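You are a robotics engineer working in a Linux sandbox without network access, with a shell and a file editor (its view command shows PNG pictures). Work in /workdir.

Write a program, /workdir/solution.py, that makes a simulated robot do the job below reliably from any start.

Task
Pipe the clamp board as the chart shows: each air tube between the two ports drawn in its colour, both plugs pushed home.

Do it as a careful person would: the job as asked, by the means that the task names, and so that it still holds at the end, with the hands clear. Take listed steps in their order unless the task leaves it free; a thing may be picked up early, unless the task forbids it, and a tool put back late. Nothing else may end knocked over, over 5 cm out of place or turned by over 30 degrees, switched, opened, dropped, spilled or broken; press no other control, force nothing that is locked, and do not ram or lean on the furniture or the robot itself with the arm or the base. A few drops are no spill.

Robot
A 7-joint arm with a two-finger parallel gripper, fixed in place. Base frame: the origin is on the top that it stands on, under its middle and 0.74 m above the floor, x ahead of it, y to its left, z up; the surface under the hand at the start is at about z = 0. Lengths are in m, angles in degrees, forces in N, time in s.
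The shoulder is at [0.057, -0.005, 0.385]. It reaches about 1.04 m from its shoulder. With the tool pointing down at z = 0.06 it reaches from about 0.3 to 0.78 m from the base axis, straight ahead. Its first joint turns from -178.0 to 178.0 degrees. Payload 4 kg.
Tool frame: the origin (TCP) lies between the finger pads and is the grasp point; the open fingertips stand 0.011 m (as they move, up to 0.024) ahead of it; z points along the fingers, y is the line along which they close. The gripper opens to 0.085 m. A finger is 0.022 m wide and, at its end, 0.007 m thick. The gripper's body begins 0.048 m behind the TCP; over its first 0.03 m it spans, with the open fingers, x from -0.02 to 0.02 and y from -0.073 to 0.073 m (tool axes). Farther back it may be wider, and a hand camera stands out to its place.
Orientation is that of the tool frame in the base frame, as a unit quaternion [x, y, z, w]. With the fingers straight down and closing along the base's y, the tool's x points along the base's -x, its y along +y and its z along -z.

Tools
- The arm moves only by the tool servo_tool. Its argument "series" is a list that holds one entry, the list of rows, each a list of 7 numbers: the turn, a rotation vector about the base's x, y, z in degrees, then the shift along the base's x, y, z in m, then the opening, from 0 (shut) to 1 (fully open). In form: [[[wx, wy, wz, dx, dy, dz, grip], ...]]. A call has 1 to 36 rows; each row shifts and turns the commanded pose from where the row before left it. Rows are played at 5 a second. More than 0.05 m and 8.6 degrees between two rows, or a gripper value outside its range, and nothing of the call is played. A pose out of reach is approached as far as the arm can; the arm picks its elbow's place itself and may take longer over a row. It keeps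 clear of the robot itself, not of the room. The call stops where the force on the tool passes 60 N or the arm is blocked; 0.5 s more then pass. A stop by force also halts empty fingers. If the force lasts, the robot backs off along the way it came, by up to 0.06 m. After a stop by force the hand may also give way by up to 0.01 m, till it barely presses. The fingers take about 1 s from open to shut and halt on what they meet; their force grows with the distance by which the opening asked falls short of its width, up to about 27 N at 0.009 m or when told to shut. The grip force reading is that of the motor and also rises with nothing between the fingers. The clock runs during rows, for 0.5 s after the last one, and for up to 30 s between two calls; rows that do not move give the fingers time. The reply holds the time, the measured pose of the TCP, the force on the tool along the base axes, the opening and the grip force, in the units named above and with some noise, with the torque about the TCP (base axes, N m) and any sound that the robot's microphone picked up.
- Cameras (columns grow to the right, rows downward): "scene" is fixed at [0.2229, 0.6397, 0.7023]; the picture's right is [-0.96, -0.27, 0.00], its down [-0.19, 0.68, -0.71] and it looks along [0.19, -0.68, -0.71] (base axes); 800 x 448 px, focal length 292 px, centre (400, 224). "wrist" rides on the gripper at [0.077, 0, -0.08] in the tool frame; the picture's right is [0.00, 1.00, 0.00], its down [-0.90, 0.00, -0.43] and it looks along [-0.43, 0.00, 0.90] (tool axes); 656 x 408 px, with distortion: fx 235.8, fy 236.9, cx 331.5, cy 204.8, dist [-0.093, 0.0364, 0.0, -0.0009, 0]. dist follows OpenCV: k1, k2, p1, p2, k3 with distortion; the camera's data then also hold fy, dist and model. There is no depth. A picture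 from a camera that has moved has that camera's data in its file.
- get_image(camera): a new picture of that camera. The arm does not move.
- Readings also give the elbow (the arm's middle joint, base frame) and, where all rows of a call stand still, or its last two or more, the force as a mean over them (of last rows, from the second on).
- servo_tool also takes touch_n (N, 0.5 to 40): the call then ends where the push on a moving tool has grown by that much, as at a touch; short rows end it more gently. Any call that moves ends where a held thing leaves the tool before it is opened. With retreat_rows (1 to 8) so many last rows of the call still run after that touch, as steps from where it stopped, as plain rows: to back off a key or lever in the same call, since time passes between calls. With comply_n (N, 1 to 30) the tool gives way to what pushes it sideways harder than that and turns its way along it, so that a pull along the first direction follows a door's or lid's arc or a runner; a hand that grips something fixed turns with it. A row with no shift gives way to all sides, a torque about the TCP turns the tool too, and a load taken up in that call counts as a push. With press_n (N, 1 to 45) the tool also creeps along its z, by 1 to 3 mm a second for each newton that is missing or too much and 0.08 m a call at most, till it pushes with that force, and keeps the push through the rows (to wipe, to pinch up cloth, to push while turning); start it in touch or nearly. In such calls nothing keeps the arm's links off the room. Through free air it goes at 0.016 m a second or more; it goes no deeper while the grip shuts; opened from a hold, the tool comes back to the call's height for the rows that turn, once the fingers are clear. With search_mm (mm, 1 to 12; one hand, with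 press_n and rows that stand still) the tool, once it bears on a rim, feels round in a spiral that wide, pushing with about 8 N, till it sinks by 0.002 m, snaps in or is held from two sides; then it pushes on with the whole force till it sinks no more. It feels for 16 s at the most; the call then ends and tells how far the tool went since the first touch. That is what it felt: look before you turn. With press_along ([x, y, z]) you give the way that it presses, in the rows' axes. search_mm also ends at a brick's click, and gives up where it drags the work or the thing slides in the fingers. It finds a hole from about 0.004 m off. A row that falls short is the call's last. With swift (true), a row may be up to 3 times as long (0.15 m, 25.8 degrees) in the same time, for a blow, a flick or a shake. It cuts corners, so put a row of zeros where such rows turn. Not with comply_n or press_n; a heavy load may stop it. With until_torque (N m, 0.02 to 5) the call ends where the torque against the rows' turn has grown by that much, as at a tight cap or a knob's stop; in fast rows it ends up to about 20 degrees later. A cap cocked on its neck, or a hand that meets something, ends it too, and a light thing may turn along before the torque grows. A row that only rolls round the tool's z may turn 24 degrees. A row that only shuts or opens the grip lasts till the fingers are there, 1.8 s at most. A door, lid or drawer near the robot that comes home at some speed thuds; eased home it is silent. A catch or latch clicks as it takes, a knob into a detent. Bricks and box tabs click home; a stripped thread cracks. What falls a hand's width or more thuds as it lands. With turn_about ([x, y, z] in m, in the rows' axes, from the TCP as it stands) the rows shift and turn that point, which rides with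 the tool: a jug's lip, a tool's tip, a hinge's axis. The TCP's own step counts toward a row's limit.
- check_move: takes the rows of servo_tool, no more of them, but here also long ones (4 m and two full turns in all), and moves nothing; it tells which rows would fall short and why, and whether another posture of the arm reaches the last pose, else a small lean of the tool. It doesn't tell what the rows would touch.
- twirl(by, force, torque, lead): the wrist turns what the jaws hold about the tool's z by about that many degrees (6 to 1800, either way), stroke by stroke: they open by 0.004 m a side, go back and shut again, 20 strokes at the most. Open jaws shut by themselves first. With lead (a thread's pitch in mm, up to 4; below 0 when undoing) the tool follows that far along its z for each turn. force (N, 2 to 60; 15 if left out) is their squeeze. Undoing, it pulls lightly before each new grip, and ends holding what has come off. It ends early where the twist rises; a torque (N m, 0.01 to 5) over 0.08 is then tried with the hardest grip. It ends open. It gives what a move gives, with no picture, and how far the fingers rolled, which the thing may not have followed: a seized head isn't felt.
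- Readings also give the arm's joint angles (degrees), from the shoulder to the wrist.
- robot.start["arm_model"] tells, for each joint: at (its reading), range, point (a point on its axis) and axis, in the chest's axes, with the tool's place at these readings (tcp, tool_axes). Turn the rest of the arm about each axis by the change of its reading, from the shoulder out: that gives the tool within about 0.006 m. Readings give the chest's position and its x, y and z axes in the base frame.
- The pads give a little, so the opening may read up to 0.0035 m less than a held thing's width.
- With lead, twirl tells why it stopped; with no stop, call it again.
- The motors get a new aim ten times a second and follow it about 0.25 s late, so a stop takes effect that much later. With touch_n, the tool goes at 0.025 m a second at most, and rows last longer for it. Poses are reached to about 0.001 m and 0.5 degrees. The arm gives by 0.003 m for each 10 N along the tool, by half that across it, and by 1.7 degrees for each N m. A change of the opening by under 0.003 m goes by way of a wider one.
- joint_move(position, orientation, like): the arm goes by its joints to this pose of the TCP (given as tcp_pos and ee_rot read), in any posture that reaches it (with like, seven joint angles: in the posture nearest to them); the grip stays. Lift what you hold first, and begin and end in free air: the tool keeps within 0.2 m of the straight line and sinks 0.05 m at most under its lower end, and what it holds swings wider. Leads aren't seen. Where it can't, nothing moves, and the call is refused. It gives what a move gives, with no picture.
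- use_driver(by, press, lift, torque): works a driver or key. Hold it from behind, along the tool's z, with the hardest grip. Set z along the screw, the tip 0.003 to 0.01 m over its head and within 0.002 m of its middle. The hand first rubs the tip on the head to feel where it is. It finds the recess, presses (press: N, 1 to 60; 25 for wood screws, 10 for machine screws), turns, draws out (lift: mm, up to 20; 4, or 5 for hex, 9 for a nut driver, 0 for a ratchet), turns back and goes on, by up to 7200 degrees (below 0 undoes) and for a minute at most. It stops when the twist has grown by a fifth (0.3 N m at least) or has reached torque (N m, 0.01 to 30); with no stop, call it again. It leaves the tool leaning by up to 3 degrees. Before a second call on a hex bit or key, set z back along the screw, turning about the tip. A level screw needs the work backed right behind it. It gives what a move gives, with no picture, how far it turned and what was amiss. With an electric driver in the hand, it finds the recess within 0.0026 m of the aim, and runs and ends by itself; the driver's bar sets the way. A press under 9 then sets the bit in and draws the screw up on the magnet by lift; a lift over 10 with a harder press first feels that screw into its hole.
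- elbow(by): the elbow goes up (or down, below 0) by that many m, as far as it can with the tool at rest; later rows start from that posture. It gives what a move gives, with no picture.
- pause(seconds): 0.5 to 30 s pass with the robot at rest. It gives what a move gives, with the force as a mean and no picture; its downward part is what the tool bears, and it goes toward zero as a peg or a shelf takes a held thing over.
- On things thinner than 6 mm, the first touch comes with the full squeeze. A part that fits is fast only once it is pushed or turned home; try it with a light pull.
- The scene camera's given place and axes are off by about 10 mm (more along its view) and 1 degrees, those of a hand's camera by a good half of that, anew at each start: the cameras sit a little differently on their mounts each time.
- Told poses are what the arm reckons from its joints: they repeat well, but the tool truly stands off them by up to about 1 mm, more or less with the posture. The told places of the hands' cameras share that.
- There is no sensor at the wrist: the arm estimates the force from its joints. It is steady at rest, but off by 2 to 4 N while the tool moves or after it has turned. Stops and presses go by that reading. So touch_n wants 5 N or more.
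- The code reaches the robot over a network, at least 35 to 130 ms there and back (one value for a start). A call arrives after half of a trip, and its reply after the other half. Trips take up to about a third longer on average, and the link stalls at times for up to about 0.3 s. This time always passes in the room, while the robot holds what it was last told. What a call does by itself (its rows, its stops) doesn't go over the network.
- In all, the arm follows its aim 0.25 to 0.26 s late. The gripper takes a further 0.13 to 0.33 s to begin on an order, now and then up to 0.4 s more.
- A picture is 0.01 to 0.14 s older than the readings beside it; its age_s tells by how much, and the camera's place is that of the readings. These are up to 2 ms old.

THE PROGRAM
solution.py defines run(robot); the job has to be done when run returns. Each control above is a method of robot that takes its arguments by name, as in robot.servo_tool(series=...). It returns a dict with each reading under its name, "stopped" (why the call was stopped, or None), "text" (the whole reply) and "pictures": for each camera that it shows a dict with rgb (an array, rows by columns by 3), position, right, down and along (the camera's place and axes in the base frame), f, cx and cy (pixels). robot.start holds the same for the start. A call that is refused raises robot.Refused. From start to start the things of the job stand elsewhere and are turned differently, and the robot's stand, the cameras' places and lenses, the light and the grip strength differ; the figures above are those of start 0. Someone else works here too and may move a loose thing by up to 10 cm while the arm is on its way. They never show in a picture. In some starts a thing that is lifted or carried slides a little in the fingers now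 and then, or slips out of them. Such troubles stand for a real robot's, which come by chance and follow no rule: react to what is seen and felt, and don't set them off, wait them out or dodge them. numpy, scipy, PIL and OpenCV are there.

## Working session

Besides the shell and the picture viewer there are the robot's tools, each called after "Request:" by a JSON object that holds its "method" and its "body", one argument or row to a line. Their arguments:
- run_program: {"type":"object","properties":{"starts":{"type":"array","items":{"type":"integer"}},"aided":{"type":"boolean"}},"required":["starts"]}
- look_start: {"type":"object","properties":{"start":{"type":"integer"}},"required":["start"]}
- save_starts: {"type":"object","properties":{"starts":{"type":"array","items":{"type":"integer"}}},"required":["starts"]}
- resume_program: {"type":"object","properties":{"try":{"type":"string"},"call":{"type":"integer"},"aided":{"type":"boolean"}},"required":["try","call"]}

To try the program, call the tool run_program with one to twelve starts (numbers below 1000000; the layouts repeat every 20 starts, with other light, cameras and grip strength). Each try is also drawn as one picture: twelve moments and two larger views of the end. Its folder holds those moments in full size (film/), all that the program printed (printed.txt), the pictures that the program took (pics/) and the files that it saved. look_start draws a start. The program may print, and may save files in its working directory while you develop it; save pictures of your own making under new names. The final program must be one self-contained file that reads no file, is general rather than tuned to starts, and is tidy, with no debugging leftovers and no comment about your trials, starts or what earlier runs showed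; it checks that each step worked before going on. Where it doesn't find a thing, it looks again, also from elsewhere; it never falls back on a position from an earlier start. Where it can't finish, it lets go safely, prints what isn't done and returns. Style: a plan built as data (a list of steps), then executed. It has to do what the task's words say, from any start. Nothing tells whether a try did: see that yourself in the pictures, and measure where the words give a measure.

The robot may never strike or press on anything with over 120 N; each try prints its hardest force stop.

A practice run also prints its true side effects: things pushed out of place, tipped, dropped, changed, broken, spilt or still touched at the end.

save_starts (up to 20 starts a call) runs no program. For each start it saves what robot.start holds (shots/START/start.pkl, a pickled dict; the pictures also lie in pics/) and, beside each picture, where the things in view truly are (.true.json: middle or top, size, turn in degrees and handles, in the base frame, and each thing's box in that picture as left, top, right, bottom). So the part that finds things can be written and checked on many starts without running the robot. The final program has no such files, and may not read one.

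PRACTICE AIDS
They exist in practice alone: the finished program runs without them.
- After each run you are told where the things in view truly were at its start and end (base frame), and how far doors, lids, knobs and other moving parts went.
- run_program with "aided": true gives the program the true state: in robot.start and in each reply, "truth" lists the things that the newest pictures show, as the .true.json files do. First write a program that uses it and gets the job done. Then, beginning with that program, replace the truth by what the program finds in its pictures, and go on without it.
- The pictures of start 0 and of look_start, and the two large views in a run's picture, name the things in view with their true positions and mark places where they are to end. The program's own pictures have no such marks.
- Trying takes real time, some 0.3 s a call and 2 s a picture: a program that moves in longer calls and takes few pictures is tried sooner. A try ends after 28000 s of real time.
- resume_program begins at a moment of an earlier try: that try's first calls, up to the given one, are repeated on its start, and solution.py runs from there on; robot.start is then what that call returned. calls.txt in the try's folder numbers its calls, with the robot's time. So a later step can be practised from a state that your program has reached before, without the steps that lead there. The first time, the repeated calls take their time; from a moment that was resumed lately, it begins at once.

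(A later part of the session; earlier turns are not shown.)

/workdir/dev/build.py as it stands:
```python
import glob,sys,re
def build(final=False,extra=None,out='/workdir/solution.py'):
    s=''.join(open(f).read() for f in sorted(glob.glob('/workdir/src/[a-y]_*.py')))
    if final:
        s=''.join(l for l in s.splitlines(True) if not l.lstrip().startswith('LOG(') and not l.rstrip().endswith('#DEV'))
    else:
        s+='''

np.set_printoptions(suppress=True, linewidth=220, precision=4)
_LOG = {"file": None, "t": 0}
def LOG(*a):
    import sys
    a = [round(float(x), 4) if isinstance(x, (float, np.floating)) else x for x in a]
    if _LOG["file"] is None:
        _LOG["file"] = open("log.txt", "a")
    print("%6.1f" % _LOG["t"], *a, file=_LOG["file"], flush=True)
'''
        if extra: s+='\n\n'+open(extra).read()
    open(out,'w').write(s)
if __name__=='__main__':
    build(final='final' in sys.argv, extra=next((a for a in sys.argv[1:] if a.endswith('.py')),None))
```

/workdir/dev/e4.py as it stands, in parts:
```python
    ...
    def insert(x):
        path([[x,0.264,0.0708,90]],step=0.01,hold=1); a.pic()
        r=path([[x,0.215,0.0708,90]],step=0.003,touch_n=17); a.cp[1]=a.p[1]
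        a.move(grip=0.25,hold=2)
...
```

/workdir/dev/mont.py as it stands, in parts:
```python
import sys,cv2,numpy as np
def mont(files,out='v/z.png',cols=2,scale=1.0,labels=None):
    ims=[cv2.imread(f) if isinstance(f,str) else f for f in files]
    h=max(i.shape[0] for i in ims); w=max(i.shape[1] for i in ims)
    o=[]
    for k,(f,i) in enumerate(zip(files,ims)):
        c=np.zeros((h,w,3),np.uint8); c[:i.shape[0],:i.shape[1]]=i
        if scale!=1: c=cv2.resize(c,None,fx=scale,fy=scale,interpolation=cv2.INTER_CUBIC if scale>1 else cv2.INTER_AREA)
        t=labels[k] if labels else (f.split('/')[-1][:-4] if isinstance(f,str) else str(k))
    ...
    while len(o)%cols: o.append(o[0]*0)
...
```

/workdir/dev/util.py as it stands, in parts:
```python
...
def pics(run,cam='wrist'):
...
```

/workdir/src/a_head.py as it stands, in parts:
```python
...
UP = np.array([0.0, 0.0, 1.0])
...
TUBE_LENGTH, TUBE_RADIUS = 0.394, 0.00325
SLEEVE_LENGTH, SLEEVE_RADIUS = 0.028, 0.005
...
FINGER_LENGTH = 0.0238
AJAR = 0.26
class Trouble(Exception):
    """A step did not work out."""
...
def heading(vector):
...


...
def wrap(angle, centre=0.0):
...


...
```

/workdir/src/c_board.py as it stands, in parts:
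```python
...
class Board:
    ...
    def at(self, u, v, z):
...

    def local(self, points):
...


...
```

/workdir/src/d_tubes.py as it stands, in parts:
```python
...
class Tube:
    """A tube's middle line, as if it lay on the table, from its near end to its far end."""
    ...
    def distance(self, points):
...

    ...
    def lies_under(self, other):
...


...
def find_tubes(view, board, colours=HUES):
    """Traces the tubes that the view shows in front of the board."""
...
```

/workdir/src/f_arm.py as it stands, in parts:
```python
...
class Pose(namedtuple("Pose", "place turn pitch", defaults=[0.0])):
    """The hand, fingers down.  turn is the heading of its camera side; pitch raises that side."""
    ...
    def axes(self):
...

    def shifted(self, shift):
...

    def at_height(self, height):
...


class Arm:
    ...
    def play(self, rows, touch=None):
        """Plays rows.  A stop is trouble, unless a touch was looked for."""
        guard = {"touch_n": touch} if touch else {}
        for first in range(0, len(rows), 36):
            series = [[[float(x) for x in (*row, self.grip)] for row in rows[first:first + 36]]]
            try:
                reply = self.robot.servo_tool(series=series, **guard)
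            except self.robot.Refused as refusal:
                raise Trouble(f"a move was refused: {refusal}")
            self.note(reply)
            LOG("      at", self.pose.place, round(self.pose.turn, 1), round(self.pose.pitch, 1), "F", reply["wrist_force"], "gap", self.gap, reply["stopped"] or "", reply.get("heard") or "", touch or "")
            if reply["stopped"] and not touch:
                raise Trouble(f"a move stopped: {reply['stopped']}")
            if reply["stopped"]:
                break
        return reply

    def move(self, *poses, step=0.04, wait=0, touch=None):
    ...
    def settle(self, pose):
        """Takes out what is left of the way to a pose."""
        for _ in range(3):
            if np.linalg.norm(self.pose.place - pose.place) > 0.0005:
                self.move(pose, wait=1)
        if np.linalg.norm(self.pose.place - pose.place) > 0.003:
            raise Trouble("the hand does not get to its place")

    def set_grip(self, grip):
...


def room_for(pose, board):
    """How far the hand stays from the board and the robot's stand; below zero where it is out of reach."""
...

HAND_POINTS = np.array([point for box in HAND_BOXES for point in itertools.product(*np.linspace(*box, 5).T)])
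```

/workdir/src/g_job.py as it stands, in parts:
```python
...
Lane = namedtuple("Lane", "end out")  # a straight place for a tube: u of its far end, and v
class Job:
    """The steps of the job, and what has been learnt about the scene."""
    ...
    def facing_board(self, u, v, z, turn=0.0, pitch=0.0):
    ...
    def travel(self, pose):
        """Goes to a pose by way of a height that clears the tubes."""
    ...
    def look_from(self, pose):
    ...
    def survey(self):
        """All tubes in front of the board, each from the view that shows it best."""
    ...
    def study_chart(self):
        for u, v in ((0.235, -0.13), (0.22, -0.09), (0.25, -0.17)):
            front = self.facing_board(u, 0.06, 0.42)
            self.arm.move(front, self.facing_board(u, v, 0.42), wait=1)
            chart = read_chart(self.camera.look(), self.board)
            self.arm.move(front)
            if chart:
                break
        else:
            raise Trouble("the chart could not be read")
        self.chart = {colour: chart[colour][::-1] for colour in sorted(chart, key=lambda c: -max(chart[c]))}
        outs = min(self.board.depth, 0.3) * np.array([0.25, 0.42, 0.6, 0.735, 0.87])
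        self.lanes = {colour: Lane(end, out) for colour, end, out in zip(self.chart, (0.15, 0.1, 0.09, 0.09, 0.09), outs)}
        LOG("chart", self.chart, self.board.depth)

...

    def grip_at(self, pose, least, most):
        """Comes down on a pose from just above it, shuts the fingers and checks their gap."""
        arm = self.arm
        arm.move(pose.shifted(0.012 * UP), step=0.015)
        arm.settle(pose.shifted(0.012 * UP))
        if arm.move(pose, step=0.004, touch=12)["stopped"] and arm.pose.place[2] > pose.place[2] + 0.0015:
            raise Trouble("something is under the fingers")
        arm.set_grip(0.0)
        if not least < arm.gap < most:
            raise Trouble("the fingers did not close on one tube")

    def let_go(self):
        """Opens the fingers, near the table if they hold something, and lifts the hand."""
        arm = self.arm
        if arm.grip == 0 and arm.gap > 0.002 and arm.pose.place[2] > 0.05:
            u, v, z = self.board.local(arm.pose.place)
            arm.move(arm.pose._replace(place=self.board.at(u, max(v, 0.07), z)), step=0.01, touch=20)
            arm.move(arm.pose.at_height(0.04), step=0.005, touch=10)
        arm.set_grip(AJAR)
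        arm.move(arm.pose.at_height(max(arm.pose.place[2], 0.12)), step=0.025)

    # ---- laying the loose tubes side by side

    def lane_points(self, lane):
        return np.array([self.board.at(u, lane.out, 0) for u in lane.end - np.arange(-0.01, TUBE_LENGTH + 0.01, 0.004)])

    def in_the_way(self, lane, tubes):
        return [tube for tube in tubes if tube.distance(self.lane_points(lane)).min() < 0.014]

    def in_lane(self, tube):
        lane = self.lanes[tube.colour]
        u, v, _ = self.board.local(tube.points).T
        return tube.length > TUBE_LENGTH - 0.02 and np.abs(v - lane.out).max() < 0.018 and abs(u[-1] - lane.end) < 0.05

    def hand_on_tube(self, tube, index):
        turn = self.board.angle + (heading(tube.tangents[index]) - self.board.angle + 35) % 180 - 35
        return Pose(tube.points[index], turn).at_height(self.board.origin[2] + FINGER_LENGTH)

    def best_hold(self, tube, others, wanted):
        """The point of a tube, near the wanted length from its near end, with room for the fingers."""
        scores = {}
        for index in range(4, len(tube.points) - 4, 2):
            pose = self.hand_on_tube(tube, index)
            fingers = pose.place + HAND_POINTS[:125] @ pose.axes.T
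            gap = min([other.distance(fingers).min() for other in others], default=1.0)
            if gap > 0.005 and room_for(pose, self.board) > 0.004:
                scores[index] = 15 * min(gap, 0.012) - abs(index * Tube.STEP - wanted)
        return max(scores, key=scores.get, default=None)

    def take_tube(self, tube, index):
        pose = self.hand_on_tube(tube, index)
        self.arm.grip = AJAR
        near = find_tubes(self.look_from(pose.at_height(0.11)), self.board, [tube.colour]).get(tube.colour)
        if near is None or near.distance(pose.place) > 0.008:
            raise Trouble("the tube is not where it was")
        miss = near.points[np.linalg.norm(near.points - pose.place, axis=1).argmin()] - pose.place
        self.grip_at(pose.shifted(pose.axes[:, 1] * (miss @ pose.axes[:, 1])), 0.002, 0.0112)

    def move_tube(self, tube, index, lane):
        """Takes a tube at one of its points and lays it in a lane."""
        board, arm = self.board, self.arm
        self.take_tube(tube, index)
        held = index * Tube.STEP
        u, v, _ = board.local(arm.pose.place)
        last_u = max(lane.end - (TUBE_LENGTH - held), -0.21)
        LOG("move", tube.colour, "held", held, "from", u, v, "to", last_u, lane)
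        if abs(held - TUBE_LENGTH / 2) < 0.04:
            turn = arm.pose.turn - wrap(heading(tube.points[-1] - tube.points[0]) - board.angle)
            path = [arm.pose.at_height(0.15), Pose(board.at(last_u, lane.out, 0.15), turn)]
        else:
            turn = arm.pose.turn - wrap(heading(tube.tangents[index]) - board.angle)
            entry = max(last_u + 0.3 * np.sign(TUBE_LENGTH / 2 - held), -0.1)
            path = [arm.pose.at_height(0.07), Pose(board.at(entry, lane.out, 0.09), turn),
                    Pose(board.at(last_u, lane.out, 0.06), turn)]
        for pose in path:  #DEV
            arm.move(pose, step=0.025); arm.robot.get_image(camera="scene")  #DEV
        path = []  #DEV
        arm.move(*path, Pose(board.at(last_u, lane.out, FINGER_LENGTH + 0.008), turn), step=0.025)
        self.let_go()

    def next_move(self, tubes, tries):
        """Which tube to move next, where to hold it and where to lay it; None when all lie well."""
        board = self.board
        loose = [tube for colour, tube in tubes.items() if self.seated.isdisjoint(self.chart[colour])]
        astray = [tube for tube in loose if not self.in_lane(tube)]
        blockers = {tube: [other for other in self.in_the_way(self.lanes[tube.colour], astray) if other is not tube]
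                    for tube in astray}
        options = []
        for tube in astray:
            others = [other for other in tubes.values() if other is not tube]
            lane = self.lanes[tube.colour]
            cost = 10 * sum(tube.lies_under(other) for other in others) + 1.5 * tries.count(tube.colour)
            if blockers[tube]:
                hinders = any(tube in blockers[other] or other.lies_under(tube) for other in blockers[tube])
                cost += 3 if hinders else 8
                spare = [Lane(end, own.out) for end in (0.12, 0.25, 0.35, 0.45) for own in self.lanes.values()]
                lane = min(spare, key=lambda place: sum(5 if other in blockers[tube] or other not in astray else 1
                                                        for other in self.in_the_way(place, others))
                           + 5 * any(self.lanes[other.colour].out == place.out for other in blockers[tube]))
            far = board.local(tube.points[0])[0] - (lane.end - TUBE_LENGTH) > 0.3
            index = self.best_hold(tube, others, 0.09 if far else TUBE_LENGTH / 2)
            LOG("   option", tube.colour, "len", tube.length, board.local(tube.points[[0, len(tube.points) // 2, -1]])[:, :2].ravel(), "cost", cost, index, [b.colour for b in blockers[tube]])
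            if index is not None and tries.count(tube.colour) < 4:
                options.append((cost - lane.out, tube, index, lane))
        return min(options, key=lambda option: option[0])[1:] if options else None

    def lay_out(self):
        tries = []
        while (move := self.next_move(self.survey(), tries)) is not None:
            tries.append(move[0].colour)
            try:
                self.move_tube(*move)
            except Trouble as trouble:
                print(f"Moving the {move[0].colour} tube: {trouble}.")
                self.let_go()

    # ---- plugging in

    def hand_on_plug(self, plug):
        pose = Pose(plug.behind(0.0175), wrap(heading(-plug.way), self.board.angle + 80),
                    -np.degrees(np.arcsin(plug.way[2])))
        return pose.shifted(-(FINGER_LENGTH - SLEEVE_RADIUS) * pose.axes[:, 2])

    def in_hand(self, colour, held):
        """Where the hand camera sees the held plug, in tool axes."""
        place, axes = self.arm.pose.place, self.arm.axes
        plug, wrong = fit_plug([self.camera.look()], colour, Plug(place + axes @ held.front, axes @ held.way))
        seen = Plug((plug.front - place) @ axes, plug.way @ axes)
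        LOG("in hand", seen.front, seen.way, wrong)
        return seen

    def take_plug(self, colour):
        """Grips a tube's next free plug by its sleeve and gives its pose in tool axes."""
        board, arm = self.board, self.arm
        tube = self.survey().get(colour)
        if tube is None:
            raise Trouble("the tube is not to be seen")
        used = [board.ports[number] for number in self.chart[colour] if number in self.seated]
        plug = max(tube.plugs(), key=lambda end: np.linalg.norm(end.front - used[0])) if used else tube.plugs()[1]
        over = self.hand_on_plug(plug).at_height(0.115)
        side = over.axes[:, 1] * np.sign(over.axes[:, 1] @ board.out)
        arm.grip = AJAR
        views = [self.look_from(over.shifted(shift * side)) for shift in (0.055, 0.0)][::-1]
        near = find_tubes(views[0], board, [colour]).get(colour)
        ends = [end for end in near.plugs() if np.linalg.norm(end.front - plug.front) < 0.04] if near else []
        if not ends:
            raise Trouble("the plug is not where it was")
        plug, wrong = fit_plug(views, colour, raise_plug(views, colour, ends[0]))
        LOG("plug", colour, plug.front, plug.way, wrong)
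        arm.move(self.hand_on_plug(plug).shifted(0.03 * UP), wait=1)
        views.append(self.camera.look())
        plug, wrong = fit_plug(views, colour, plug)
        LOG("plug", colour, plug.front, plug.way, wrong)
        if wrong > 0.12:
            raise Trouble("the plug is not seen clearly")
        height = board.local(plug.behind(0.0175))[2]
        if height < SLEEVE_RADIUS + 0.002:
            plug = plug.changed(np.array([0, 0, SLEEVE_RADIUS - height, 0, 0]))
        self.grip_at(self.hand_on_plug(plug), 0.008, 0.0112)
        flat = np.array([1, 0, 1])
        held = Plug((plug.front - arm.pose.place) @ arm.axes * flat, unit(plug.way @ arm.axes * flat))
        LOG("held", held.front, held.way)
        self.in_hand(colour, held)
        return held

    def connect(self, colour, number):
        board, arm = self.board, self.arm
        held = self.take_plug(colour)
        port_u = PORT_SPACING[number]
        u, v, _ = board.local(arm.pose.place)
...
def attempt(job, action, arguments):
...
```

View /workdir/v/z.png

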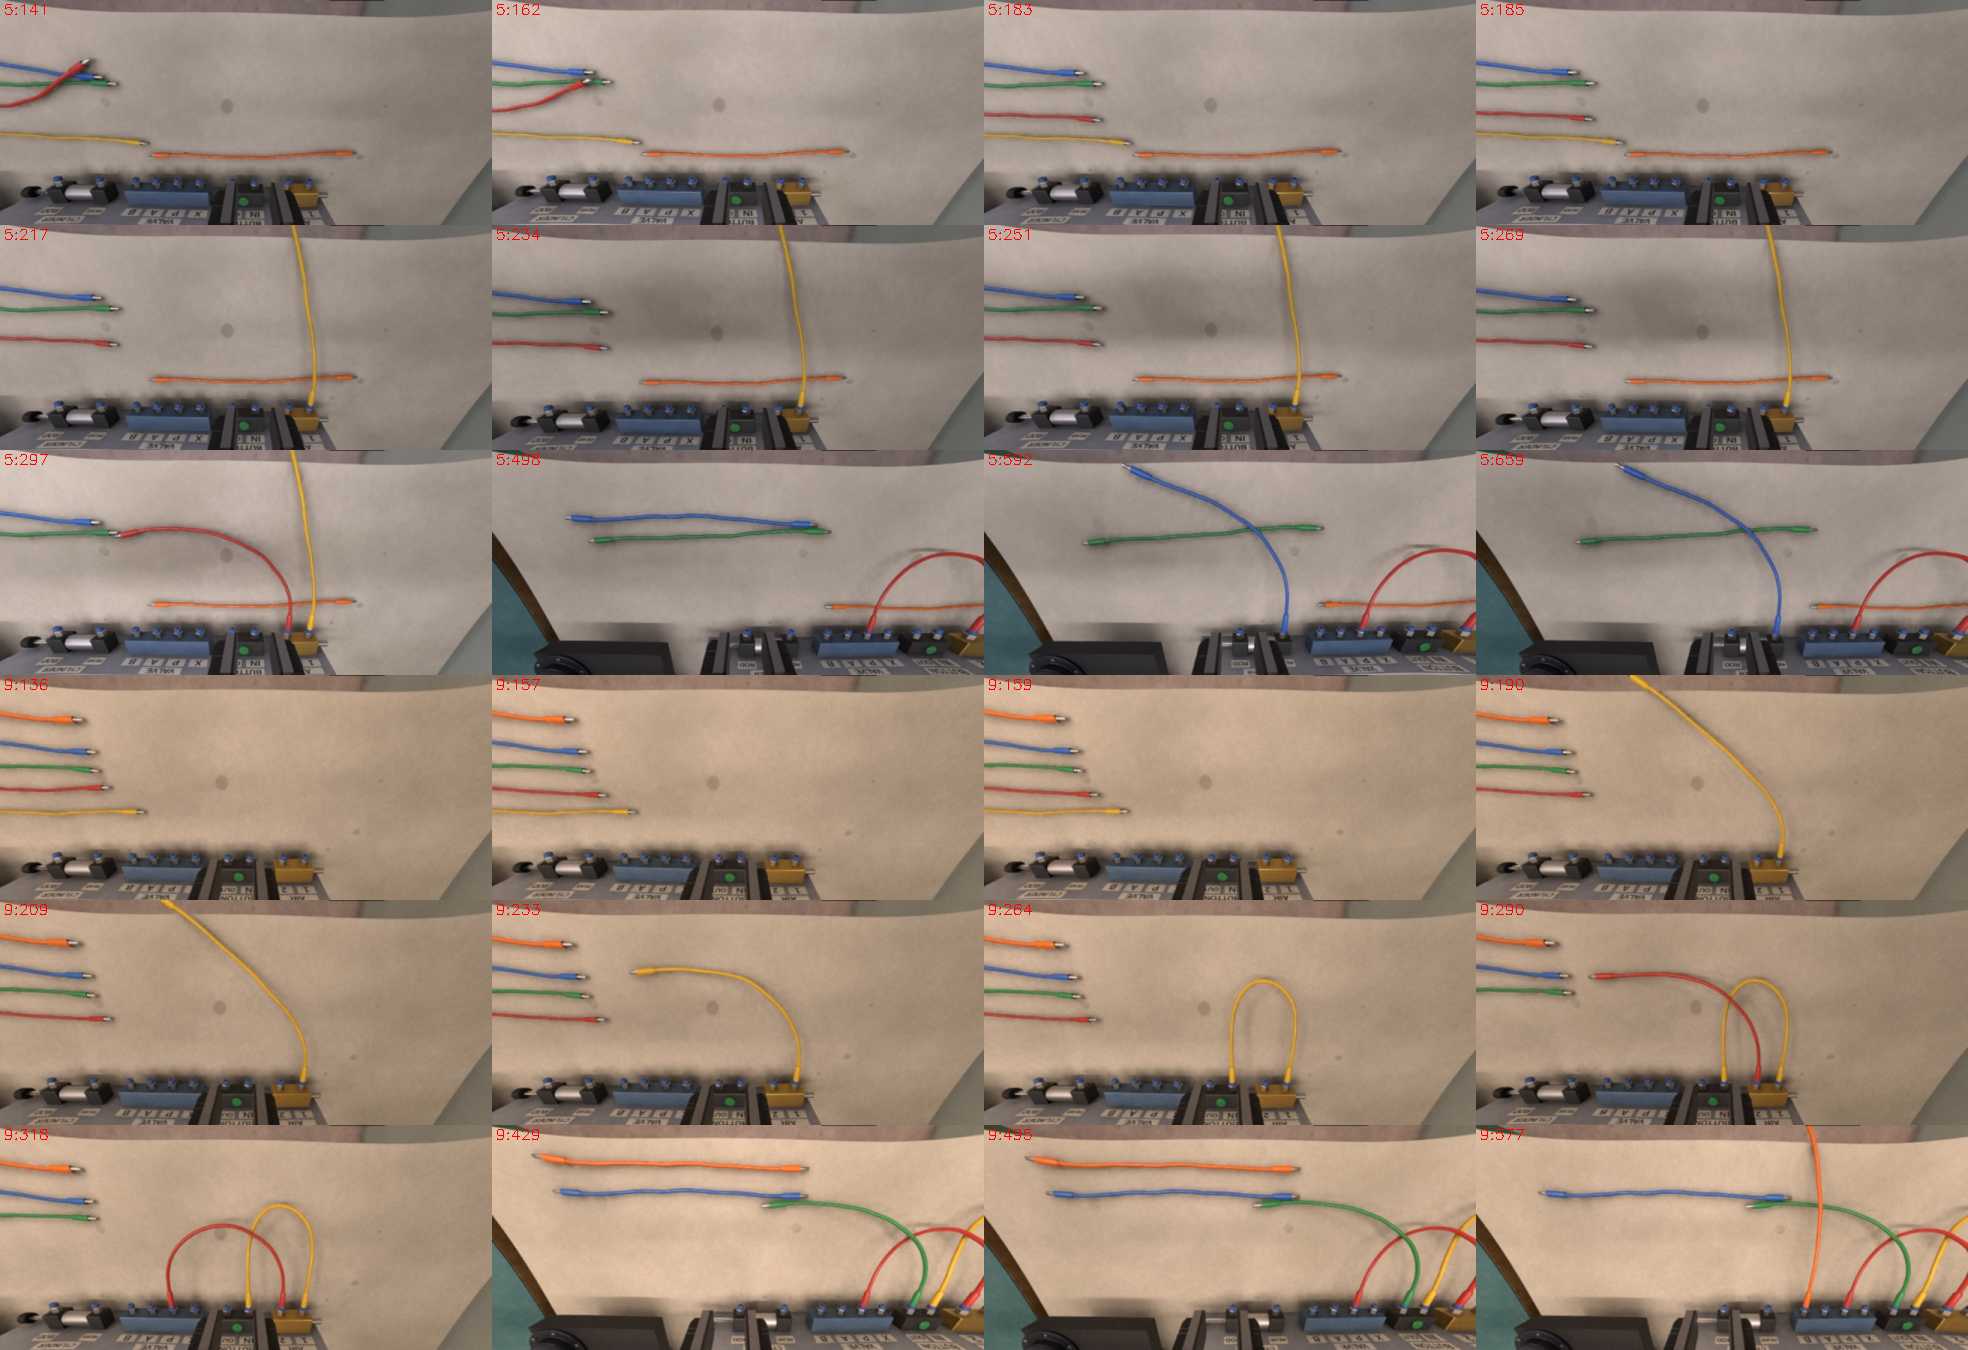

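```bash
cd /workdir && python3 - <<'EOF'
s=open('src/g_job.py').read()
a=s.index("    # ---- laying the loose"); b=s.index("    # ---- plugging in")
s=s[:a]+'''    # ---- laying the loose tubes side by side

    def in_the_way(self, lane, tubes):
        line = np.array([self.board.at(lane.end - back, lane.out, 0) for back in np.arange(-0.012, 0.41, 0.004)])
        return [tube for tube in tubes if tube.distance(line).min() < 0.014]

    def in_lane(self, tube):
        lane = self.lanes[tube.colour]
        u, v, _ = self.board.local(tube.points).T
        return tube.length > TUBE_LENGTH - 0.02 and np.abs(v - lane.out).max() < 0.021 and -0.02 < u[-1] < lane.end + 0.025

    def hand_on_tube(self, tube, index):
        turn = self.board.angle + (heading(tube.tangents[index]) - self.board.angle + 35) % 180 - 35
        return Pose(tube.points[index], turn).at_height(self.board.origin[2] + FINGER_LENGTH)

    def best_hold(self, tube, others, wanted):
        """The point of a tube, near the wanted length from its near end, with room for the fingers."""
        scores = {}
        for index in range(4, len(tube.points) - 4, 2):
            pose = self.hand_on_tube(tube, index)
            gap = finger_room(pose, others)
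            if gap > 0.005 and room_for(pose, self.board) > 0.004:
                scores[index] = 15 * min(gap, 0.012) - abs(index * Tube.STEP - wanted)
        return max(scores, key=scores.get, default=None)

    def best_rake(self, tube, others):
        """The pose with the shut fingers behind a tube that lies too near the board to be gripped."""
        board, options = self.board, []
        for index, pitch in itertools.product(range(4, len(tube.points) - 4, 2), (-15, -25, -35)):
            u, v, _ = board.local(tube.points[index])
            pose = self.facing_board(u, v - 0.009 - 0.012 * abs(tube.tangents[index] @ board.out), 0.0005, 0, pitch)
            pose = pose.shifted(-pose.axes @ [0.011, 0, FINGER_LENGTH])
            if v < 0.07 and room_for(pose, board) > 0.004:
                gap = finger_room(pose, others)
                options.append((15 * min(gap, 0.01) - abs(index * Tube.STEP - tube.length / 2) + pitch / 1000, pose))
        return max(options, key=lambda option: option[0])[1] if options else None

    def look_again(self, tube, pose):
        """Looks at a tube from above a pose; gives how far it is off sideways there."""
        near = find_tubes(self.look_from(pose), self.board, [tube.colour]).get(tube.colour)
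        index = np.linalg.norm(tube.points - pose.at_height(0).place, axis=1).argmin()
        if near is None or near.distance(tube.points[index]) > 0.008:
            raise Trouble("the tube is not where it was")
        misses = near.points - tube.points[index]
        side = np.cross(UP, tube.tangents[index])
        return side * (misses[np.linalg.norm(misses, axis=1).argmin()] @ side)

    def rake(self, tube, pose):
        """Draws a tube away from the board with the shut fingers."""
        board, arm = self.board, self.arm
        LOG("rake", tube.colour, pose)
        arm.grip = 0.0
        self.travel(pose.shifted(-0.1 * pose.axes[:, 2]))
        self.come_down(pose)
        reach = 0.085 - board.local(pose.place + FINGER_LENGTH * pose.axes[:, 2])[1]
        arm.move(arm.pose.shifted(reach * board.out + 0.0005 * UP), step=0.005, touch=20)
        arm.move(arm.pose.shifted(0.03 * UP - 0.004 * board.out), arm.pose.at_height(0.12), step=0.025)
        arm.grip = AJAR

    def take_tube(self, tube, index):
        pose = self.hand_on_tube(tube, index)
        self.arm.grip = AJAR
        self.grip_at(pose.shifted(self.look_again(tube, pose.at_height(0.11))), 0.002, 0.0112)

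    def move_tube(self, tube, index, lane):
        """Takes a tube at one of its points and lays it in a lane: carried by its middle, or drawn along."""
        board, arm = self.board, self.arm
        self.take_tube(tube, index)
        held = index * Tube.STEP
        if board.local(tube.points[0])[1] < board.local(tube.points[-1])[1]:
            held += max(TUBE_LENGTH - tube.length, 0)
        u, v, _ = board.local(arm.pose.place)
        last_u = max(lane.end - (TUBE_LENGTH - held), -0.18)
        LOG("move", tube.colour, "held", held, "from", u, v, "to", last_u, lane)
        under_ports = np.clip(0.02 - board.local(tube.points)[:, 1].min(), 0, max(0.2 - v, 0))
        start = arm.pose.shifted(under_ports * board.out + 0.01 * UP)
        if abs(held - TUBE_LENGTH / 2) < 0.03 and under_ports < 0.025:
            turn = arm.pose.turn - wrap(heading(tube.points[-1] - tube.points[0]) - board.angle)
            path = [start.at_height(0.17), Pose(board.at(last_u, lane.out, 0.17), turn)]
        else:
            turn = arm.pose.turn - wrap(heading(tube.tangents[index]) - board.angle)
            if held < TUBE_LENGTH / 2:
                entry = max(u - 0.1, last_u + 0.1)
            else:
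                entry, last_u = min(u + 0.05, 0.2), min(max(last_u, u + 0.12 + 2 * under_ports), 0.35)
            path = [start.at_height(0.07), Pose(board.at(entry, lane.out, 0.09), turn),
                    Pose(board.at(last_u, lane.out, 0.06), turn)]
        arm.move(start, *path, Pose(board.at(last_u, lane.out, FINGER_LENGTH + 0.008), turn), step=0.025)
        self.let_go()

    def place_for(self, tube, others, astray):
        """A tube's own lane if that is free, else the freest other place; and the tubes that are in its lane."""
        own = self.lanes[tube.colour]
        for end in np.linspace(own.end, 0.03, 5):
            blockers = self.in_the_way(Lane(end, own.out), [other for other in astray if other is not tube])
            if not blockers:
                return Lane(end, own.out), []

        def cost(lane):
            met = self.in_the_way(lane, others)
            return (sum(1 if other in astray and other not in blockers else 5 for other in met) + abs(lane.out - own.out)
                    + 5 * any(self.lanes[other.colour].out == lane.out for other in blockers))

        spare = [Lane(end, lane.out) for end in (0.1, 0.2, 0.3, 0.45) for lane in self.lanes.values()]
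        return min(spare, key=cost), blockers

    def next_move(self, tubes, tries):
        """The next action toward the lanes, with its tube and arguments; None when all lie well."""
        astray = [tube for colour, tube in tubes.items()
                  if self.seated.isdisjoint(self.chart[colour]) and not self.in_lane(tube)]
        rest = {tube: [other for other in tubes.values() if other is not tube] for tube in astray}
        places = {tube: self.place_for(tube, rest[tube], astray) for tube in astray}
        options = []
        for tube, (lane, blockers) in places.items():
            cost = 10 * sum(tube.lies_under(other) for other in rest[tube]) + tries.count(tube.colour) - 2 * lane.out
            if blockers:
                hinders = any(tube in places[other][1] or other.lies_under(tube) for other in blockers)
                cost += 3 if hinders else 8
            index = self.best_hold(tube, rest[tube], TUBE_LENGTH / 2)
            LOG("   option", tube.colour, "len", tube.length, self.board.local(tube.points[[0, len(tube.points) // 2, -1]])[:, :2].ravel(), "cost", cost, index, [b.colour for b in blockers])
            if tries.count(tube.colour) >= 5:
                continue
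            if index is not None:
                options.append((cost, self.move_tube, tube, (index, lane)))
            elif (pose := self.best_rake(tube, rest[tube])) is not None:
                options.append((cost + 1.5, self.rake, tube, (pose,)))
        return min(options, key=lambda option: option[0])[1:] if options else None

    def lay_out(self):
        tries = []
        while (move := self.next_move(self.survey(), tries)) is not None:
            action, tube, arguments = move
            tries.append(tube.colour)
            try:
                action(tube, *arguments)
            except Trouble as trouble:
                print(f"Moving the {tube.colour} tube: {trouble}.")
                LOG("TROUBLE", trouble)
                self.let_go()

'''+s[b:]
s=s.replace('''    def grip_at(self, pose, least, most):
        """Comes down on a pose from just above it, shuts the fingers and checks their gap."""
        arm = self.arm
        arm.move(pose.shifted(0.012 * UP), step=0.015)
        arm.settle(pose.shifted(0.012 * UP))
        if arm.move(pose, step=0.004, touch=12)["stopped"] and arm.pose.place[2] > pose.place[2] + 0.0015:
            raise Trouble("something is under the fingers")
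        arm.set_grip(0.0)
        if not least < arm.gap < most:''','''    def come_down(self, pose):
        """Lowers the fingers to a pose, feeling their way at the end."""
        arm = self.arm
        above = pose.shifted(-0.012 * pose.axes[:, 2])
        arm.move(above, step=0.015, wait=1)
        arm.settle(above)
        if arm.move(pose, step=0.004, touch=12)["stopped"] and arm.pose.place[2] > pose.place[2] + 0.0015:
            raise Trouble("something is under the fingers")

    def grip_at(self, pose, least, most):
        self.come_down(pose)
        self.arm.set_grip(0.0)
        if not least < self.arm.gap < most:''')
s=s.replace("np.array([0.25, 0.42, 0.6, 0.735, 0.87])","np.array([0.86, 0.72, 0.575, 0.43, 0.285])").replace("(0.15, 0.1, 0.09, 0.09, 0.09)","(0.17, 0.135, 0.1, 0.065, 0.03)")
s=s.replace("        if height < SLEEVE_RADIUS + 0.002:","        if height < SLEEVE_RADIUS + 0.002 and board.local(plug.front)[1] < board.depth:")
open('src/g_job.py','w').write(s)
s=open('src/f_arm.py').read()
s=s.replace('''

HAND_POINTS =''','''

def finger_room(pose, tubes):
    """How far the fingertips stay from the middle lines of these tubes."""
    tips = pose.place + HAND_POINTS[HAND_POINTS[:, 2] > 0.02] @ pose.axes.T
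    return min([tube.distance(tips).min() for tube in tubes], default=1.0)


HAND_POINTS =''').replace('''reply.get("heard") or "", touch or "")''','''reply.get("heard") or "", touch or "", "elbow", reply["elbow"], "J7", reply["joint angles"][6])''')
s=s.replace("> 0.0005:","> 0.0006:")
open('src/f_arm.py','w').write(s)
EOF
cat > dev/x1.py <<'EOF'
def run(robot):
    job = Job(robot)
    for action in (job.locate_board, job.study_chart, job.lay_out):
        attempt(job, action, ())
EOF
grep -A28 " 200.5 plug" runs/008_start1/log.txt | cut -c1-200; python3 dev/build.py dev/x1.py && python3 -c "import solution"
```

```text
 200.5 plug yellow [0.4113 0.3002 0.0064] [ 0.996   0.0878 -0.0146] 0.0
 201.8       at [0.3938 0.2991 0.0365] 185.0 0.8 F [-3.9, 3.4, -1.0] gap 0.0225   
 202.7       at [0.3942 0.2983 0.0372] 185.0 0.8 F [-2.5, 2.4, -0.1] gap 0.0225   
 204.1       at [0.3946 0.2992 0.0247] 185.2 1.0 F [-1.1, -0.8, -0.3] gap 0.0225   12
 205.8       at [0.3945 0.2992 0.0247] 185.2 1.0 F [-0.3, -0.7, -0.4] gap 0.01   
 205.8 held [-0.0171 -0.      0.0185] [-1.     -0.     -0.0032]
 205.8 in hand [-0.0199 -0.0001  0.0207] [-0.9931 -0.007  -0.1167] 0.0031
 212.5       at [0.7309 0.29   0.1015] 90.2 -0.1 F [1.0, -1.6, -0.7] gap 0.01   
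 213.8       at [0.7295 0.266  0.0698] 89.7 0.0 F [3.0, -1.0, -0.3] gap 0.01   
 214.9       at [0.7301 0.2663 0.0689] 90.2 -0.0 F [2.4, -3.1, -1.1] gap 0.01   
 216.0       at [0.73   0.2665 0.0703] 90.2 -0.0 F [2.8, -2.9, -0.5] gap 0.01   
 217.0       at [0.7311 0.266  0.0687] 90.2 -0.3 F [-0.3, -0.3, -1.7] gap 0.01   
 217.0 in hand [-0.0208  0.0001  0.0211] [-0.9895  0.0093 -0.144 ] 0.0015
 218.8       at [0.7299 0.2557 0.0689] 90.0 0.6 F [3.7, 3.6, -0.8] gap 0.01   15
 218.8 depth 0.0046
 220.9       at [0.7295 0.2459 0.0698] 90.8 2.0 F [4.6, 18.5, -5.9] gap 0.01  snap 17
 220.9 depth 0.0144 snap
 222.9       at [0.7296 0.2461 0.0698] 90.6 2.0 F [-0.7, 0.0, 0.3] gap 0.0225   
 224.0       at [0.7296 0.2461 0.0698] 90.6 2.0 F [-0.4, 0.0, 0.1] gap 0.0225   
 225.2       at [0.7296 0.2283 0.1198] 89.8 0.4 F [0.3, -1.0, -0.3] gap 0.0225   
 227.0       at [0.6204 0.3306 0.2421] 90.3 -0.2 F [-0.5, -1.7, -1.1] gap 0.0225   
 229.9       at [0.2502 0.3293 0.2406] 90.2 -0.0 F [1.4, -0.1, -1.2] gap 0.0225   
 234.0       at [0.5478 0.5336 0.1156] -21.7 0.1 F [0.8, -2.1, 0.6] gap 0.0225   
 235.5       at [0.5272 0.4837 0.1152] -21.5 0.1 F [1.2, -0.9, 0.2] gap 0.0225   
 235.5 plug yellow [0.4995 0.5005 0.0047] [-0.8697  0.4921  0.0376] 0.0
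 237.1       at [0.5158 0.4918 0.0527] -29.5 -2.0 F [-0.1, -0.8, 0.5] gap 0.0225   
 237.1 plug yellow [0.4989 0.5007 0.0037] [-0.8734  0.4869 -0.0048] 0.0
 238.3       at [0.5142 0.4912 0.0366] -29.1 0.2 F [0.5, -1.2, 0.2] gap 0.0225   
 239.3       at [0.5137 0.4923 0.0373] -29.0 0.2 F [1.0, -2.1, 0.4] gap 0.0225   
```

Request:
{"method": "run_program", "body": {
  "starts": [5,9,1,14,17,15],
  "aided": true
}}

```text
start 5: the program ran to its end; ended at 291 s after 161 calls; force stops 0; side effects: none; picture: runs/009_start5/film.png
truly, at the start (base frame, m): green air tube middle [0.743, 0.415, 0.004]; green tube plug middle [0.928, 0.394, 0.005], turned -93.0 degrees; green tube plug middle [0.558, 0.445, 0.005], turned 77.0 degrees; red air tube middle [0.141, 0.328, 0.004]; red tube plug middle [0.325, 0.295, 0.005], turned -97.0 degrees; red tube plug middle [-0.041, 0.369, 0.005], turned 72.0 degrees; orange air tube middle [0.627, 0.256, 0.004]; orange tube plug middle [0.814, 0.264, 0.005], turned -83.0 degrees; orange tube plug middle [0.44, 0.256, 0.005], turned 86.0 degrees; yellow air tube middle [0.296, 0.366, 0.004]; yellow tube plug middle [0.482, 0.388, 0.005], turned -79.0 degrees; yellow tube plug middle [0.11, 0.351, 0.005], turned 91.0 degrees; blue air tube middle [0.625, 0.299, 0.004]; blue tube plug middle [0.812, 0.291, 0.005], turned -90.0 degrees; blue tube plug middle [0.439, 0.316, 0.005], turned 83.0 degrees
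truly, at the end (base frame, m): green air tube middle [0.162, 0.379, 0.004]; green tube plug middle [0.349, 0.379, 0.005], turned 94.0 degrees; green tube plug middle [-0.025, 0.384, 0.005], turned -95.0 degrees; red air tube middle [0.201, 0.417, 0.004]; red tube plug middle [0.388, 0.416, 0.005], turned 94.0 degrees; red tube plug middle [0.014, 0.427, 0.005], turned -97.0 degrees; orange air tube middle [0.144, 0.303, 0.004]; orange tube plug middle [0.331, 0.299, 0.005], turned -95.0 degrees; orange tube plug middle [-0.043, 0.298, 0.005], turned 95.0 degrees; yellow air tube middle [0.233, 0.449, 0.004]; yellow tube plug middle [0.42, 0.435, 0.005], turned -99.0 degrees; yellow tube plug middle [0.046, 0.452, 0.005], turned 94.0 degrees; blue air tube middle [0.132, 0.343, 0.004]; blue tube plug middle [0.32, 0.347, 0.006], turned 162.0 degrees; blue tube plug middle [-0.055, 0.349, 0.006], turned -166.0 degrees

start 9: the program ran to its end; ended at 351 s after 194 calls; force stops 0; side effects: none; picture: runs/009_start9/film.png
truly, at the start (base frame, m): green air tube middle [0.61, 0.326, 0.006]; green tube plug middle [0.776, 0.407, 0.005], turned -59.0 degrees; green tube plug middle [0.43, 0.282, 0.005], turned 100.0 degrees; red air tube middle [0.325, 0.413, 0.004]; red tube plug middle [0.511, 0.427, 0.005], turned -82.0 degrees; red tube plug middle [0.138, 0.406, 0.005], turned 86.0 degrees; orange air tube middle [0.634, 0.437, 0.004]; orange tube plug middle [0.821, 0.443, 0.005], turned -83.0 degrees; orange tube plug middle [0.447, 0.439, 0.005], turned 86.0 degrees; yellow air tube middle [0.22, 0.339, 0.004]; yellow tube plug middle [0.407, 0.344, 0.005], turned -84.0 degrees; yellow tube plug middle [0.033, 0.342, 0.005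], turned 85.0 degrees; blue air tube middle [0.678, 0.33, 0.004]; blue tube plug middle [0.862, 0.297, 0.005], turned -105.0 degrees; blue tube plug middle [0.492, 0.353, 0.005], turned 82.0 degrees
truly, at the end (base frame, m): green air tube middle [0.165, 0.376, 0.004]; green tube plug middle [0.351, 0.367, 0.005], turned -97.0 degrees; green tube plug middle [-0.022, 0.374, 0.005], turned 91.0 degrees; red air tube middle [0.198, 0.42, 0.004]; red tube plug middle [0.385, 0.426, 0.005], turned 96.0 degrees; red tube plug middle [0.011, 0.426, 0.005], turned -97.0 degrees; orange air tube middle [0.189, 0.309, 0.004]; orange tube plug middle [0.376, 0.312, 0.005], turned 91.0 degrees; orange tube plug middle [0.003, 0.292, 0.005], turned -85.0 degrees; yellow air tube middle [0.236, 0.451, 0.004]; yellow tube plug middle [0.423, 0.452, 0.006], turned -92.0 degrees; yellow tube plug middle [0.049, 0.444, 0.006], turned 94.0 degrees; blue air tube middle [0.135, 0.343, 0.004]; blue tube plug middle [0.322, 0.348, 0.005], turned -92.0 degrees; blue tube plug middle [-0.052, 0.344, 0.006], turned -172.0 degrees

start 1: the program ran to its end; ended at 220 s after 126 calls; force stops 0; side effects: none; picture: runs/009_start1/film.png
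truly, at the start (base frame, m): green air tube middle [0.75, 0.393, 0.004]; green tube plug middle [0.937, 0.403, 0.005], turned -83.0 degrees; green tube plug middle [0.563, 0.392, 0.005], turned 87.0 degrees; red air tube middle [0.179, 0.367, 0.004]; red tube plug middle [0.358, 0.423, 0.005], turned -69.0 degrees; red tube plug middle [-0.002, 0.319, 0.005], turned 99.0 degrees; orange air tube middle [0.648, 0.367, 0.004]; orange tube plug middle [0.834, 0.346, 0.005], turned -92.0 degrees; orange tube plug middle [0.463, 0.396, 0.005], turned 77.0 degrees; yellow air tube middle [0.266, 0.283, 0.004]; yellow tube plug middle [0.452, 0.308, 0.005], turned -78.0 degrees; yellow tube plug middle [0.08, 0.267, 0.005], turned 91.0 degrees; blue air tube middle [0.67, 0.277, 0.004]; blue tube plug middle [0.857, 0.289, 0.005], turned -83.0 degrees; blue tube plug middle [0.483, 0.274, 0.005], turned 89.0 degrees
truly, at the end (base frame, m): green air tube middle [0.163, 0.38, 0.004]; green tube plug middle [0.351, 0.382, 0.005], turned -93.0 degrees; green tube plug middle [-0.024, 0.372, 0.005], turned 96.0 degrees; red air tube middle [0.121, 0.414, 0.004]; red tube plug middle [0.308, 0.401, 0.005], turned -99.0 degrees; red tube plug middle [-0.066, 0.415, 0.005], turned 95.0 degrees; orange air tube middle [0.094, 0.305, 0.004]; orange tube plug middle [0.282, 0.301, 0.005], turned -94.0 degrees; orange tube plug middle [-0.093, 0.305, 0.005], turned 92.0 degrees; yellow air tube middle [0.231, 0.456, 0.004]; yellow tube plug middle [0.418, 0.459, 0.006], turned -88.0 degrees; yellow tube plug middle [0.044, 0.461, 0.006], turned 87.0 degrees; blue air tube middle [0.13, 0.34, 0.004]; blue tube plug middle [0.317, 0.33, 0.005], turned -97.0 degrees; blue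 tube plug middle [-0.057, 0.342, 0.005], turned 93.0 degrees

start 14: the program ran to its end; ended at 190 s after 104 calls; force stops 0; side effects: none; picture: runs/009_start14/film.png
truly, at the start (base frame, m): green air tube middle [0.629, 0.415, 0.004]; green tube plug middle [0.815, 0.392, 0.005], turned -93.0 degrees; green tube plug middle [0.445, 0.445, 0.005], turned 77.0 degrees; red air tube middle [0.252, 0.414, 0.004]; red tube plug middle [0.436, 0.383, 0.005], turned -97.0 degrees; red tube plug middle [0.069, 0.454, 0.005], turned 72.0 degrees; orange air tube middle [0.692, 0.301, 0.004]; orange tube plug middle [0.872, 0.252, 0.005], turned -101.0 degrees; orange tube plug middle [0.514, 0.358, 0.005], turned 69.0 degrees; yellow air tube middle [0.281, 0.229, 0.004]; yellow tube plug middle [0.468, 0.234, 0.005], turned -84.0 degrees; yellow tube plug middle [0.094, 0.232, 0.005], turned 85.0 degrees; blue air tube middle [0.729, 0.251, 0.004]; blue tube plug middle [0.91, 0.203, 0.005], turned -102.0 degrees; blue tube plug middle [0.551, 0.306, 0.005], turned 71.0 degrees
truly, at the end (base frame, m): green air tube middle [0.164, 0.377, 0.004]; green tube plug middle [0.351, 0.369, 0.005], turned -97.0 degrees; green tube plug middle [-0.023, 0.374, 0.005], turned 95.0 degrees; red air tube middle [0.198, 0.42, 0.004]; red tube plug middle [0.385, 0.421, 0.005], turned 96.0 degrees; red tube plug middle [0.011, 0.431, 0.005], turned -98.0 degrees; orange air tube middle [0.092, 0.306, 0.004]; orange tube plug middle [0.279, 0.288, 0.006], turned -97.0 degrees; orange tube plug middle [-0.094, 0.324, 0.006], turned 86.0 degrees; yellow air tube middle [0.281, 0.229, 0.004]; yellow tube plug middle [0.468, 0.234, 0.005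], turned -84.0 degrees; yellow tube plug middle [0.094, 0.232, 0.005], turned 85.0 degrees; blue air tube middle [0.134, 0.341, 0.004]; blue tube plug middle [0.32, 0.326, 0.005], turned -99.0 degrees; blue tube plug middle [-0.053, 0.346, 0.005], turned 92.0 degrees

start 17: the program ran to its end; ended at 390 s after 215 calls; force stops 0; side effects: none; picture: runs/009_start17/film.png
truly, at the start (base frame, m): green air tube middle [0.796, 0.334, 0.006]; green tube plug middle [0.973, 0.283, 0.005], turned 68.0 degrees; green tube plug middle [0.641, 0.432, 0.005], turned 137.0 degrees; red air tube middle [0.357, 0.271, 0.004]; red tube plug middle [0.544, 0.264, 0.005], turned -89.0 degrees; red tube plug middle [0.171, 0.286, 0.005], turned 80.0 degrees; orange air tube middle [0.752, 0.351, 0.004]; orange tube plug middle [0.938, 0.351, 0.005], turned -92.0 degrees; orange tube plug middle [0.565, 0.356, 0.005], turned 75.0 degrees; yellow air tube middle [0.301, 0.205, 0.007]; yellow tube plug middle [0.479, 0.247, 0.005], turned 96.0 degrees; yellow tube plug middle [0.15, 0.109, 0.026], turned -43.0 degrees; blue air tube middle [0.707, 0.28, 0.004]; blue tube plug middle [0.89, 0.24, 0.005], turned -99.0 degrees; blue tube plug middle [0.526, 0.327, 0.005], turned 73.0 degrees
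truly, at the end (base frame, m): green air tube middle [0.777, 0.337, 0.004]; green tube plug middle [0.952, 0.274, 0.005], turned 74.0 degrees; green tube plug middle [0.617, 0.431, 0.005], turned -124.0 degrees; red air tube middle [0.2, 0.415, 0.004]; red tube plug middle [0.387, 0.415, 0.005], turned -90.0 degrees; orange air tube middle [0.167, 0.305, 0.006]; orange tube plug middle [0.354, 0.305, 0.006], turned 89.0 degrees; orange tube plug middle [-0.019, 0.312, 0.005], turned -97.0 degrees; yellow air tube middle [0.261, 0.253, 0.01]; yellow tube plug middle [0.379, 0.377, 0.007], turned 109.0 degrees; yellow tube plug middle [0.158, 0.103, 0.031], turned -30.0 degrees; blue air tube middle [0.121, 0.343, 0.004]; blue tube plug middle [0.308, 0.345, 0.005], turned 95.0 degrees; blue tube plug middle [-0.066, 0.35, 0.005], turned -96.0 degrees
Moving the yellow tube: a move stopped: stopped in row 8: the arm was blocked (hand on something outside); the commanded pose is now the measured one.
Moving the yellow tube: a move stopped: stopped in row 11: the arm was blocked (hand on something outside); the commanded pose is now the measured one.
Moving the yellow tube: a move stopped: stopped in row 11: the arm was blocked; the commanded pose is now the measured one.
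Moving the yellow tube: a move stopped: stopped in row 11: the arm was blocked; the commanded pose is now the measured one.

start 15: the program ran to its end; ended at 351 s after 209 calls; force stops 0; side effects: none; picture: runs/009_start15/film.png
truly, at the start (base frame, m): green air tube middle [0.787, 0.335, 0.004]; green tube plug middle [0.968, 0.29, 0.005], turned 43.0 degrees; green tube plug middle [0.611, 0.397, 0.005], turned -80.0 degrees; red air tube middle [0.166, 0.385, 0.004]; red tube plug middle [0.348, 0.428, 0.005], turned -66.0 degrees; red tube plug middle [-0.018, 0.352, 0.005], turned 95.0 degrees; orange air tube middle [0.619, 0.328, 0.006]; orange tube plug middle [0.794, 0.39, 0.006], turned 132.0 degrees; orange tube plug middle [0.436, 0.298, 0.005], turned -84.0 degrees; yellow air tube middle [0.253, 0.376, 0.004]; yellow tube plug middle [0.437, 0.408, 0.005], turned -64.0 degrees; yellow tube plug middle [0.07, 0.34, 0.005], turned 101.0 degrees; blue air tube middle [0.719, 0.204, 0.004]; blue tube plug middle [0.866, 0.09, 0.005], turned -134.0 degrees; blue tube plug middle [0.553, 0.285, 0.005], turned 72.0 degrees
truly, at the end (base frame, m): green air tube middle [0.164, 0.381, 0.004]; green tube plug middle [0.351, 0.384, 0.006], turned -90.0 degrees; green tube plug middle [-0.023, 0.384, 0.006], turned 90.0 degrees; red air tube middle [0.2, 0.418, 0.004]; red tube plug middle [0.387, 0.413, 0.005], turned -94.0 degrees; red tube plug middle [0.013, 0.421, 0.005], turned 91.0 degrees; orange air tube middle [0.097, 0.303, 0.004]; orange tube plug middle [0.284, 0.305, 0.005], turned 95.0 degrees; orange tube plug middle [-0.091, 0.305, 0.005], turned -94.0 degrees; yellow air tube middle [0.234, 0.455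, 0.004]; yellow tube plug middle [0.421, 0.454, 0.005], turned 93.0 degrees; yellow tube plug middle [0.047, 0.46, 0.005], turned -95.0 degrees; blue air tube middle [0.632, 0.211, 0.023]; blue tube plug middle [0.51, 0.345, 0.008], turned 3.0 degrees
Moving the blue tube: a move stopped: stopped in row 13: the arm was blocked; the commanded pose is now the measured one.
Moving the blue tube: a move stopped: stopped in row 9: the held thing left the tool; the commanded pose is now the measured one.
Moving the blue tube: the tube is not where it was.
Moving the blue tube: the tube is not where it was.
Moving the blue tube: the tube is not where it was.
```

```bash
cd /workdir; for s in 17 15; do echo == $s; grep -B1 -A1 "blocked\|left the tool" runs/009_start$s/log.txt | grep -v "TROUBLE\|^--" | cut -c1-150 | head -14; done; python3 -c "
import sys; sys.path.insert(0,'dev')
from util import *
ims=[];lab=[]
for r,w in (('009_start17',0),('009_start15',1)):
    P=[p for p in pics(r) if abs(p['position'][2]-0.32)<0.01 and (p['position'][0]>0.45)==w]
    for p in (pics(r)[9],P[0],P[-1]):
        c=p['rgb'][...,::-1]
        if p is not P[0] and p is not P[-1]: c=c[40:190,60+340*w:280+340*w]
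        else: c=c[170:320,220+100*w:440+100*w]
        ims.append(c); lab.append(p['file'][-13:-10])
mont(ims,cols=3,scale=3,labels=lab)"
```

```text
== 17
 173.1 move yellow held 0.35 from 0.1561 0.0836 to 0.126 Lane(end=np.float64(0.17), out=np.float64(0.2236000000000001))
 175.3       at [0.3721 0.3557 0.0627] 14.5 -12.4 F [-1.9, -1.2, -2.6] gap 0.0051 stopped in row 8: the arm was blocked (hand on something outside); t
 176.3       at [0.3739 0.3558 0.0643] 14.4 -12.5 F [-3.0, -3.1, -2.1] gap 0.0051   20 elbow [0.2611, 0.2919, 0.6132] J7 -7.3
 198.2 move yellow held 0.346 from 0.107 0.1301 to 0.122 Lane(end=np.float64(0.17), out=np.float64(0.2236000000000001))
 200.9       at [0.3508 0.3724 0.027 ] 2.6 -12.0 F [-3.5, -3.6, 2.7] gap 0.0051 stopped in row 11: the arm was blocked (hand on something outside); th
 202.8       at [0.3521 0.374  0.0281] 2.6 -12.2 F [-1.7, -0.7, 4.4] gap 0.0224    elbow [0.2149, 0.3562, 0.5469] J7 -26.7
 220.6 move yellow held 0.35 from 0.0932 0.1423 to 0.126 Lane(end=np.float64(0.17), out=np.float64(0.2236000000000001))
 223.3       at [0.3525 0.3751 0.027 ] 1.6 -11.7 F [-0.3, -0.4, -0.8] gap 0.0077 stopped in row 11: the arm was blocked; the commanded pose is now the
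 225.2       at [0.3532 0.3775 0.028 ] 1.6 -11.6 F [-0.9, 1.6, 0.9] gap 0.0224    elbow [0.205, 0.361, 0.544] J7 -24.6
 243.0 move yellow held 0.35 from 0.0871 0.1464 to 0.126 Lane(end=np.float64(0.17), out=np.float64(0.2236000000000001))
 245.8       at [0.3512 0.3764 0.0274] 1.8 -12.3 F [-0.4, -2.0, 2.3] gap 0.008 stopped in row 11: the arm was blocked; the commanded pose is now the m
 247.6       at [0.3529 0.3772 0.0281] 1.8 -12.0 F [0.1, -0.8, 4.0] gap 0.0216    elbow [0.199, 0.3672, 0.5368] J7 -22.9
== 15
 213.9 move blue held 0.056 from 0.3668 0.0753 to -0.18 Lane(end=np.float64(0.065), out=np.float64(0.11180000000000005))
 217.0       at [0.5272 0.2921 0.0829] 4.6 11.7 F [4.4, -2.0, -0.8] gap 0.0048 stopped in row 13: the arm was blocked; the commanded pose is now the m
 217.9       at [0.5306 0.295  0.0829] 4.2 11.9 F [5.2, -6.2, -1.6] gap 0.0048   20 elbow [0.4101, 0.076, 0.6061] J7 -82.3
 263.1 move blue held 0.016 from 0.2371 0.0757 to -0.18 Lane(end=np.float64(0.065), out=np.float64(0.11180000000000005))
 265.3       at [0.4404 0.3436 0.0812] -6.3 0.2 F [0.5, -0.1, 1.0] gap 0.0 stopped in row 9: the held thing left the tool; the commanded pose is now t
 267.2       at [0.441  0.3429 0.0809] -6.4 0.2 F [0.4, 0.6, 1.8] gap 0.022    elbow [0.4109, 0.1029, 0.5929] J7 -88.7
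```

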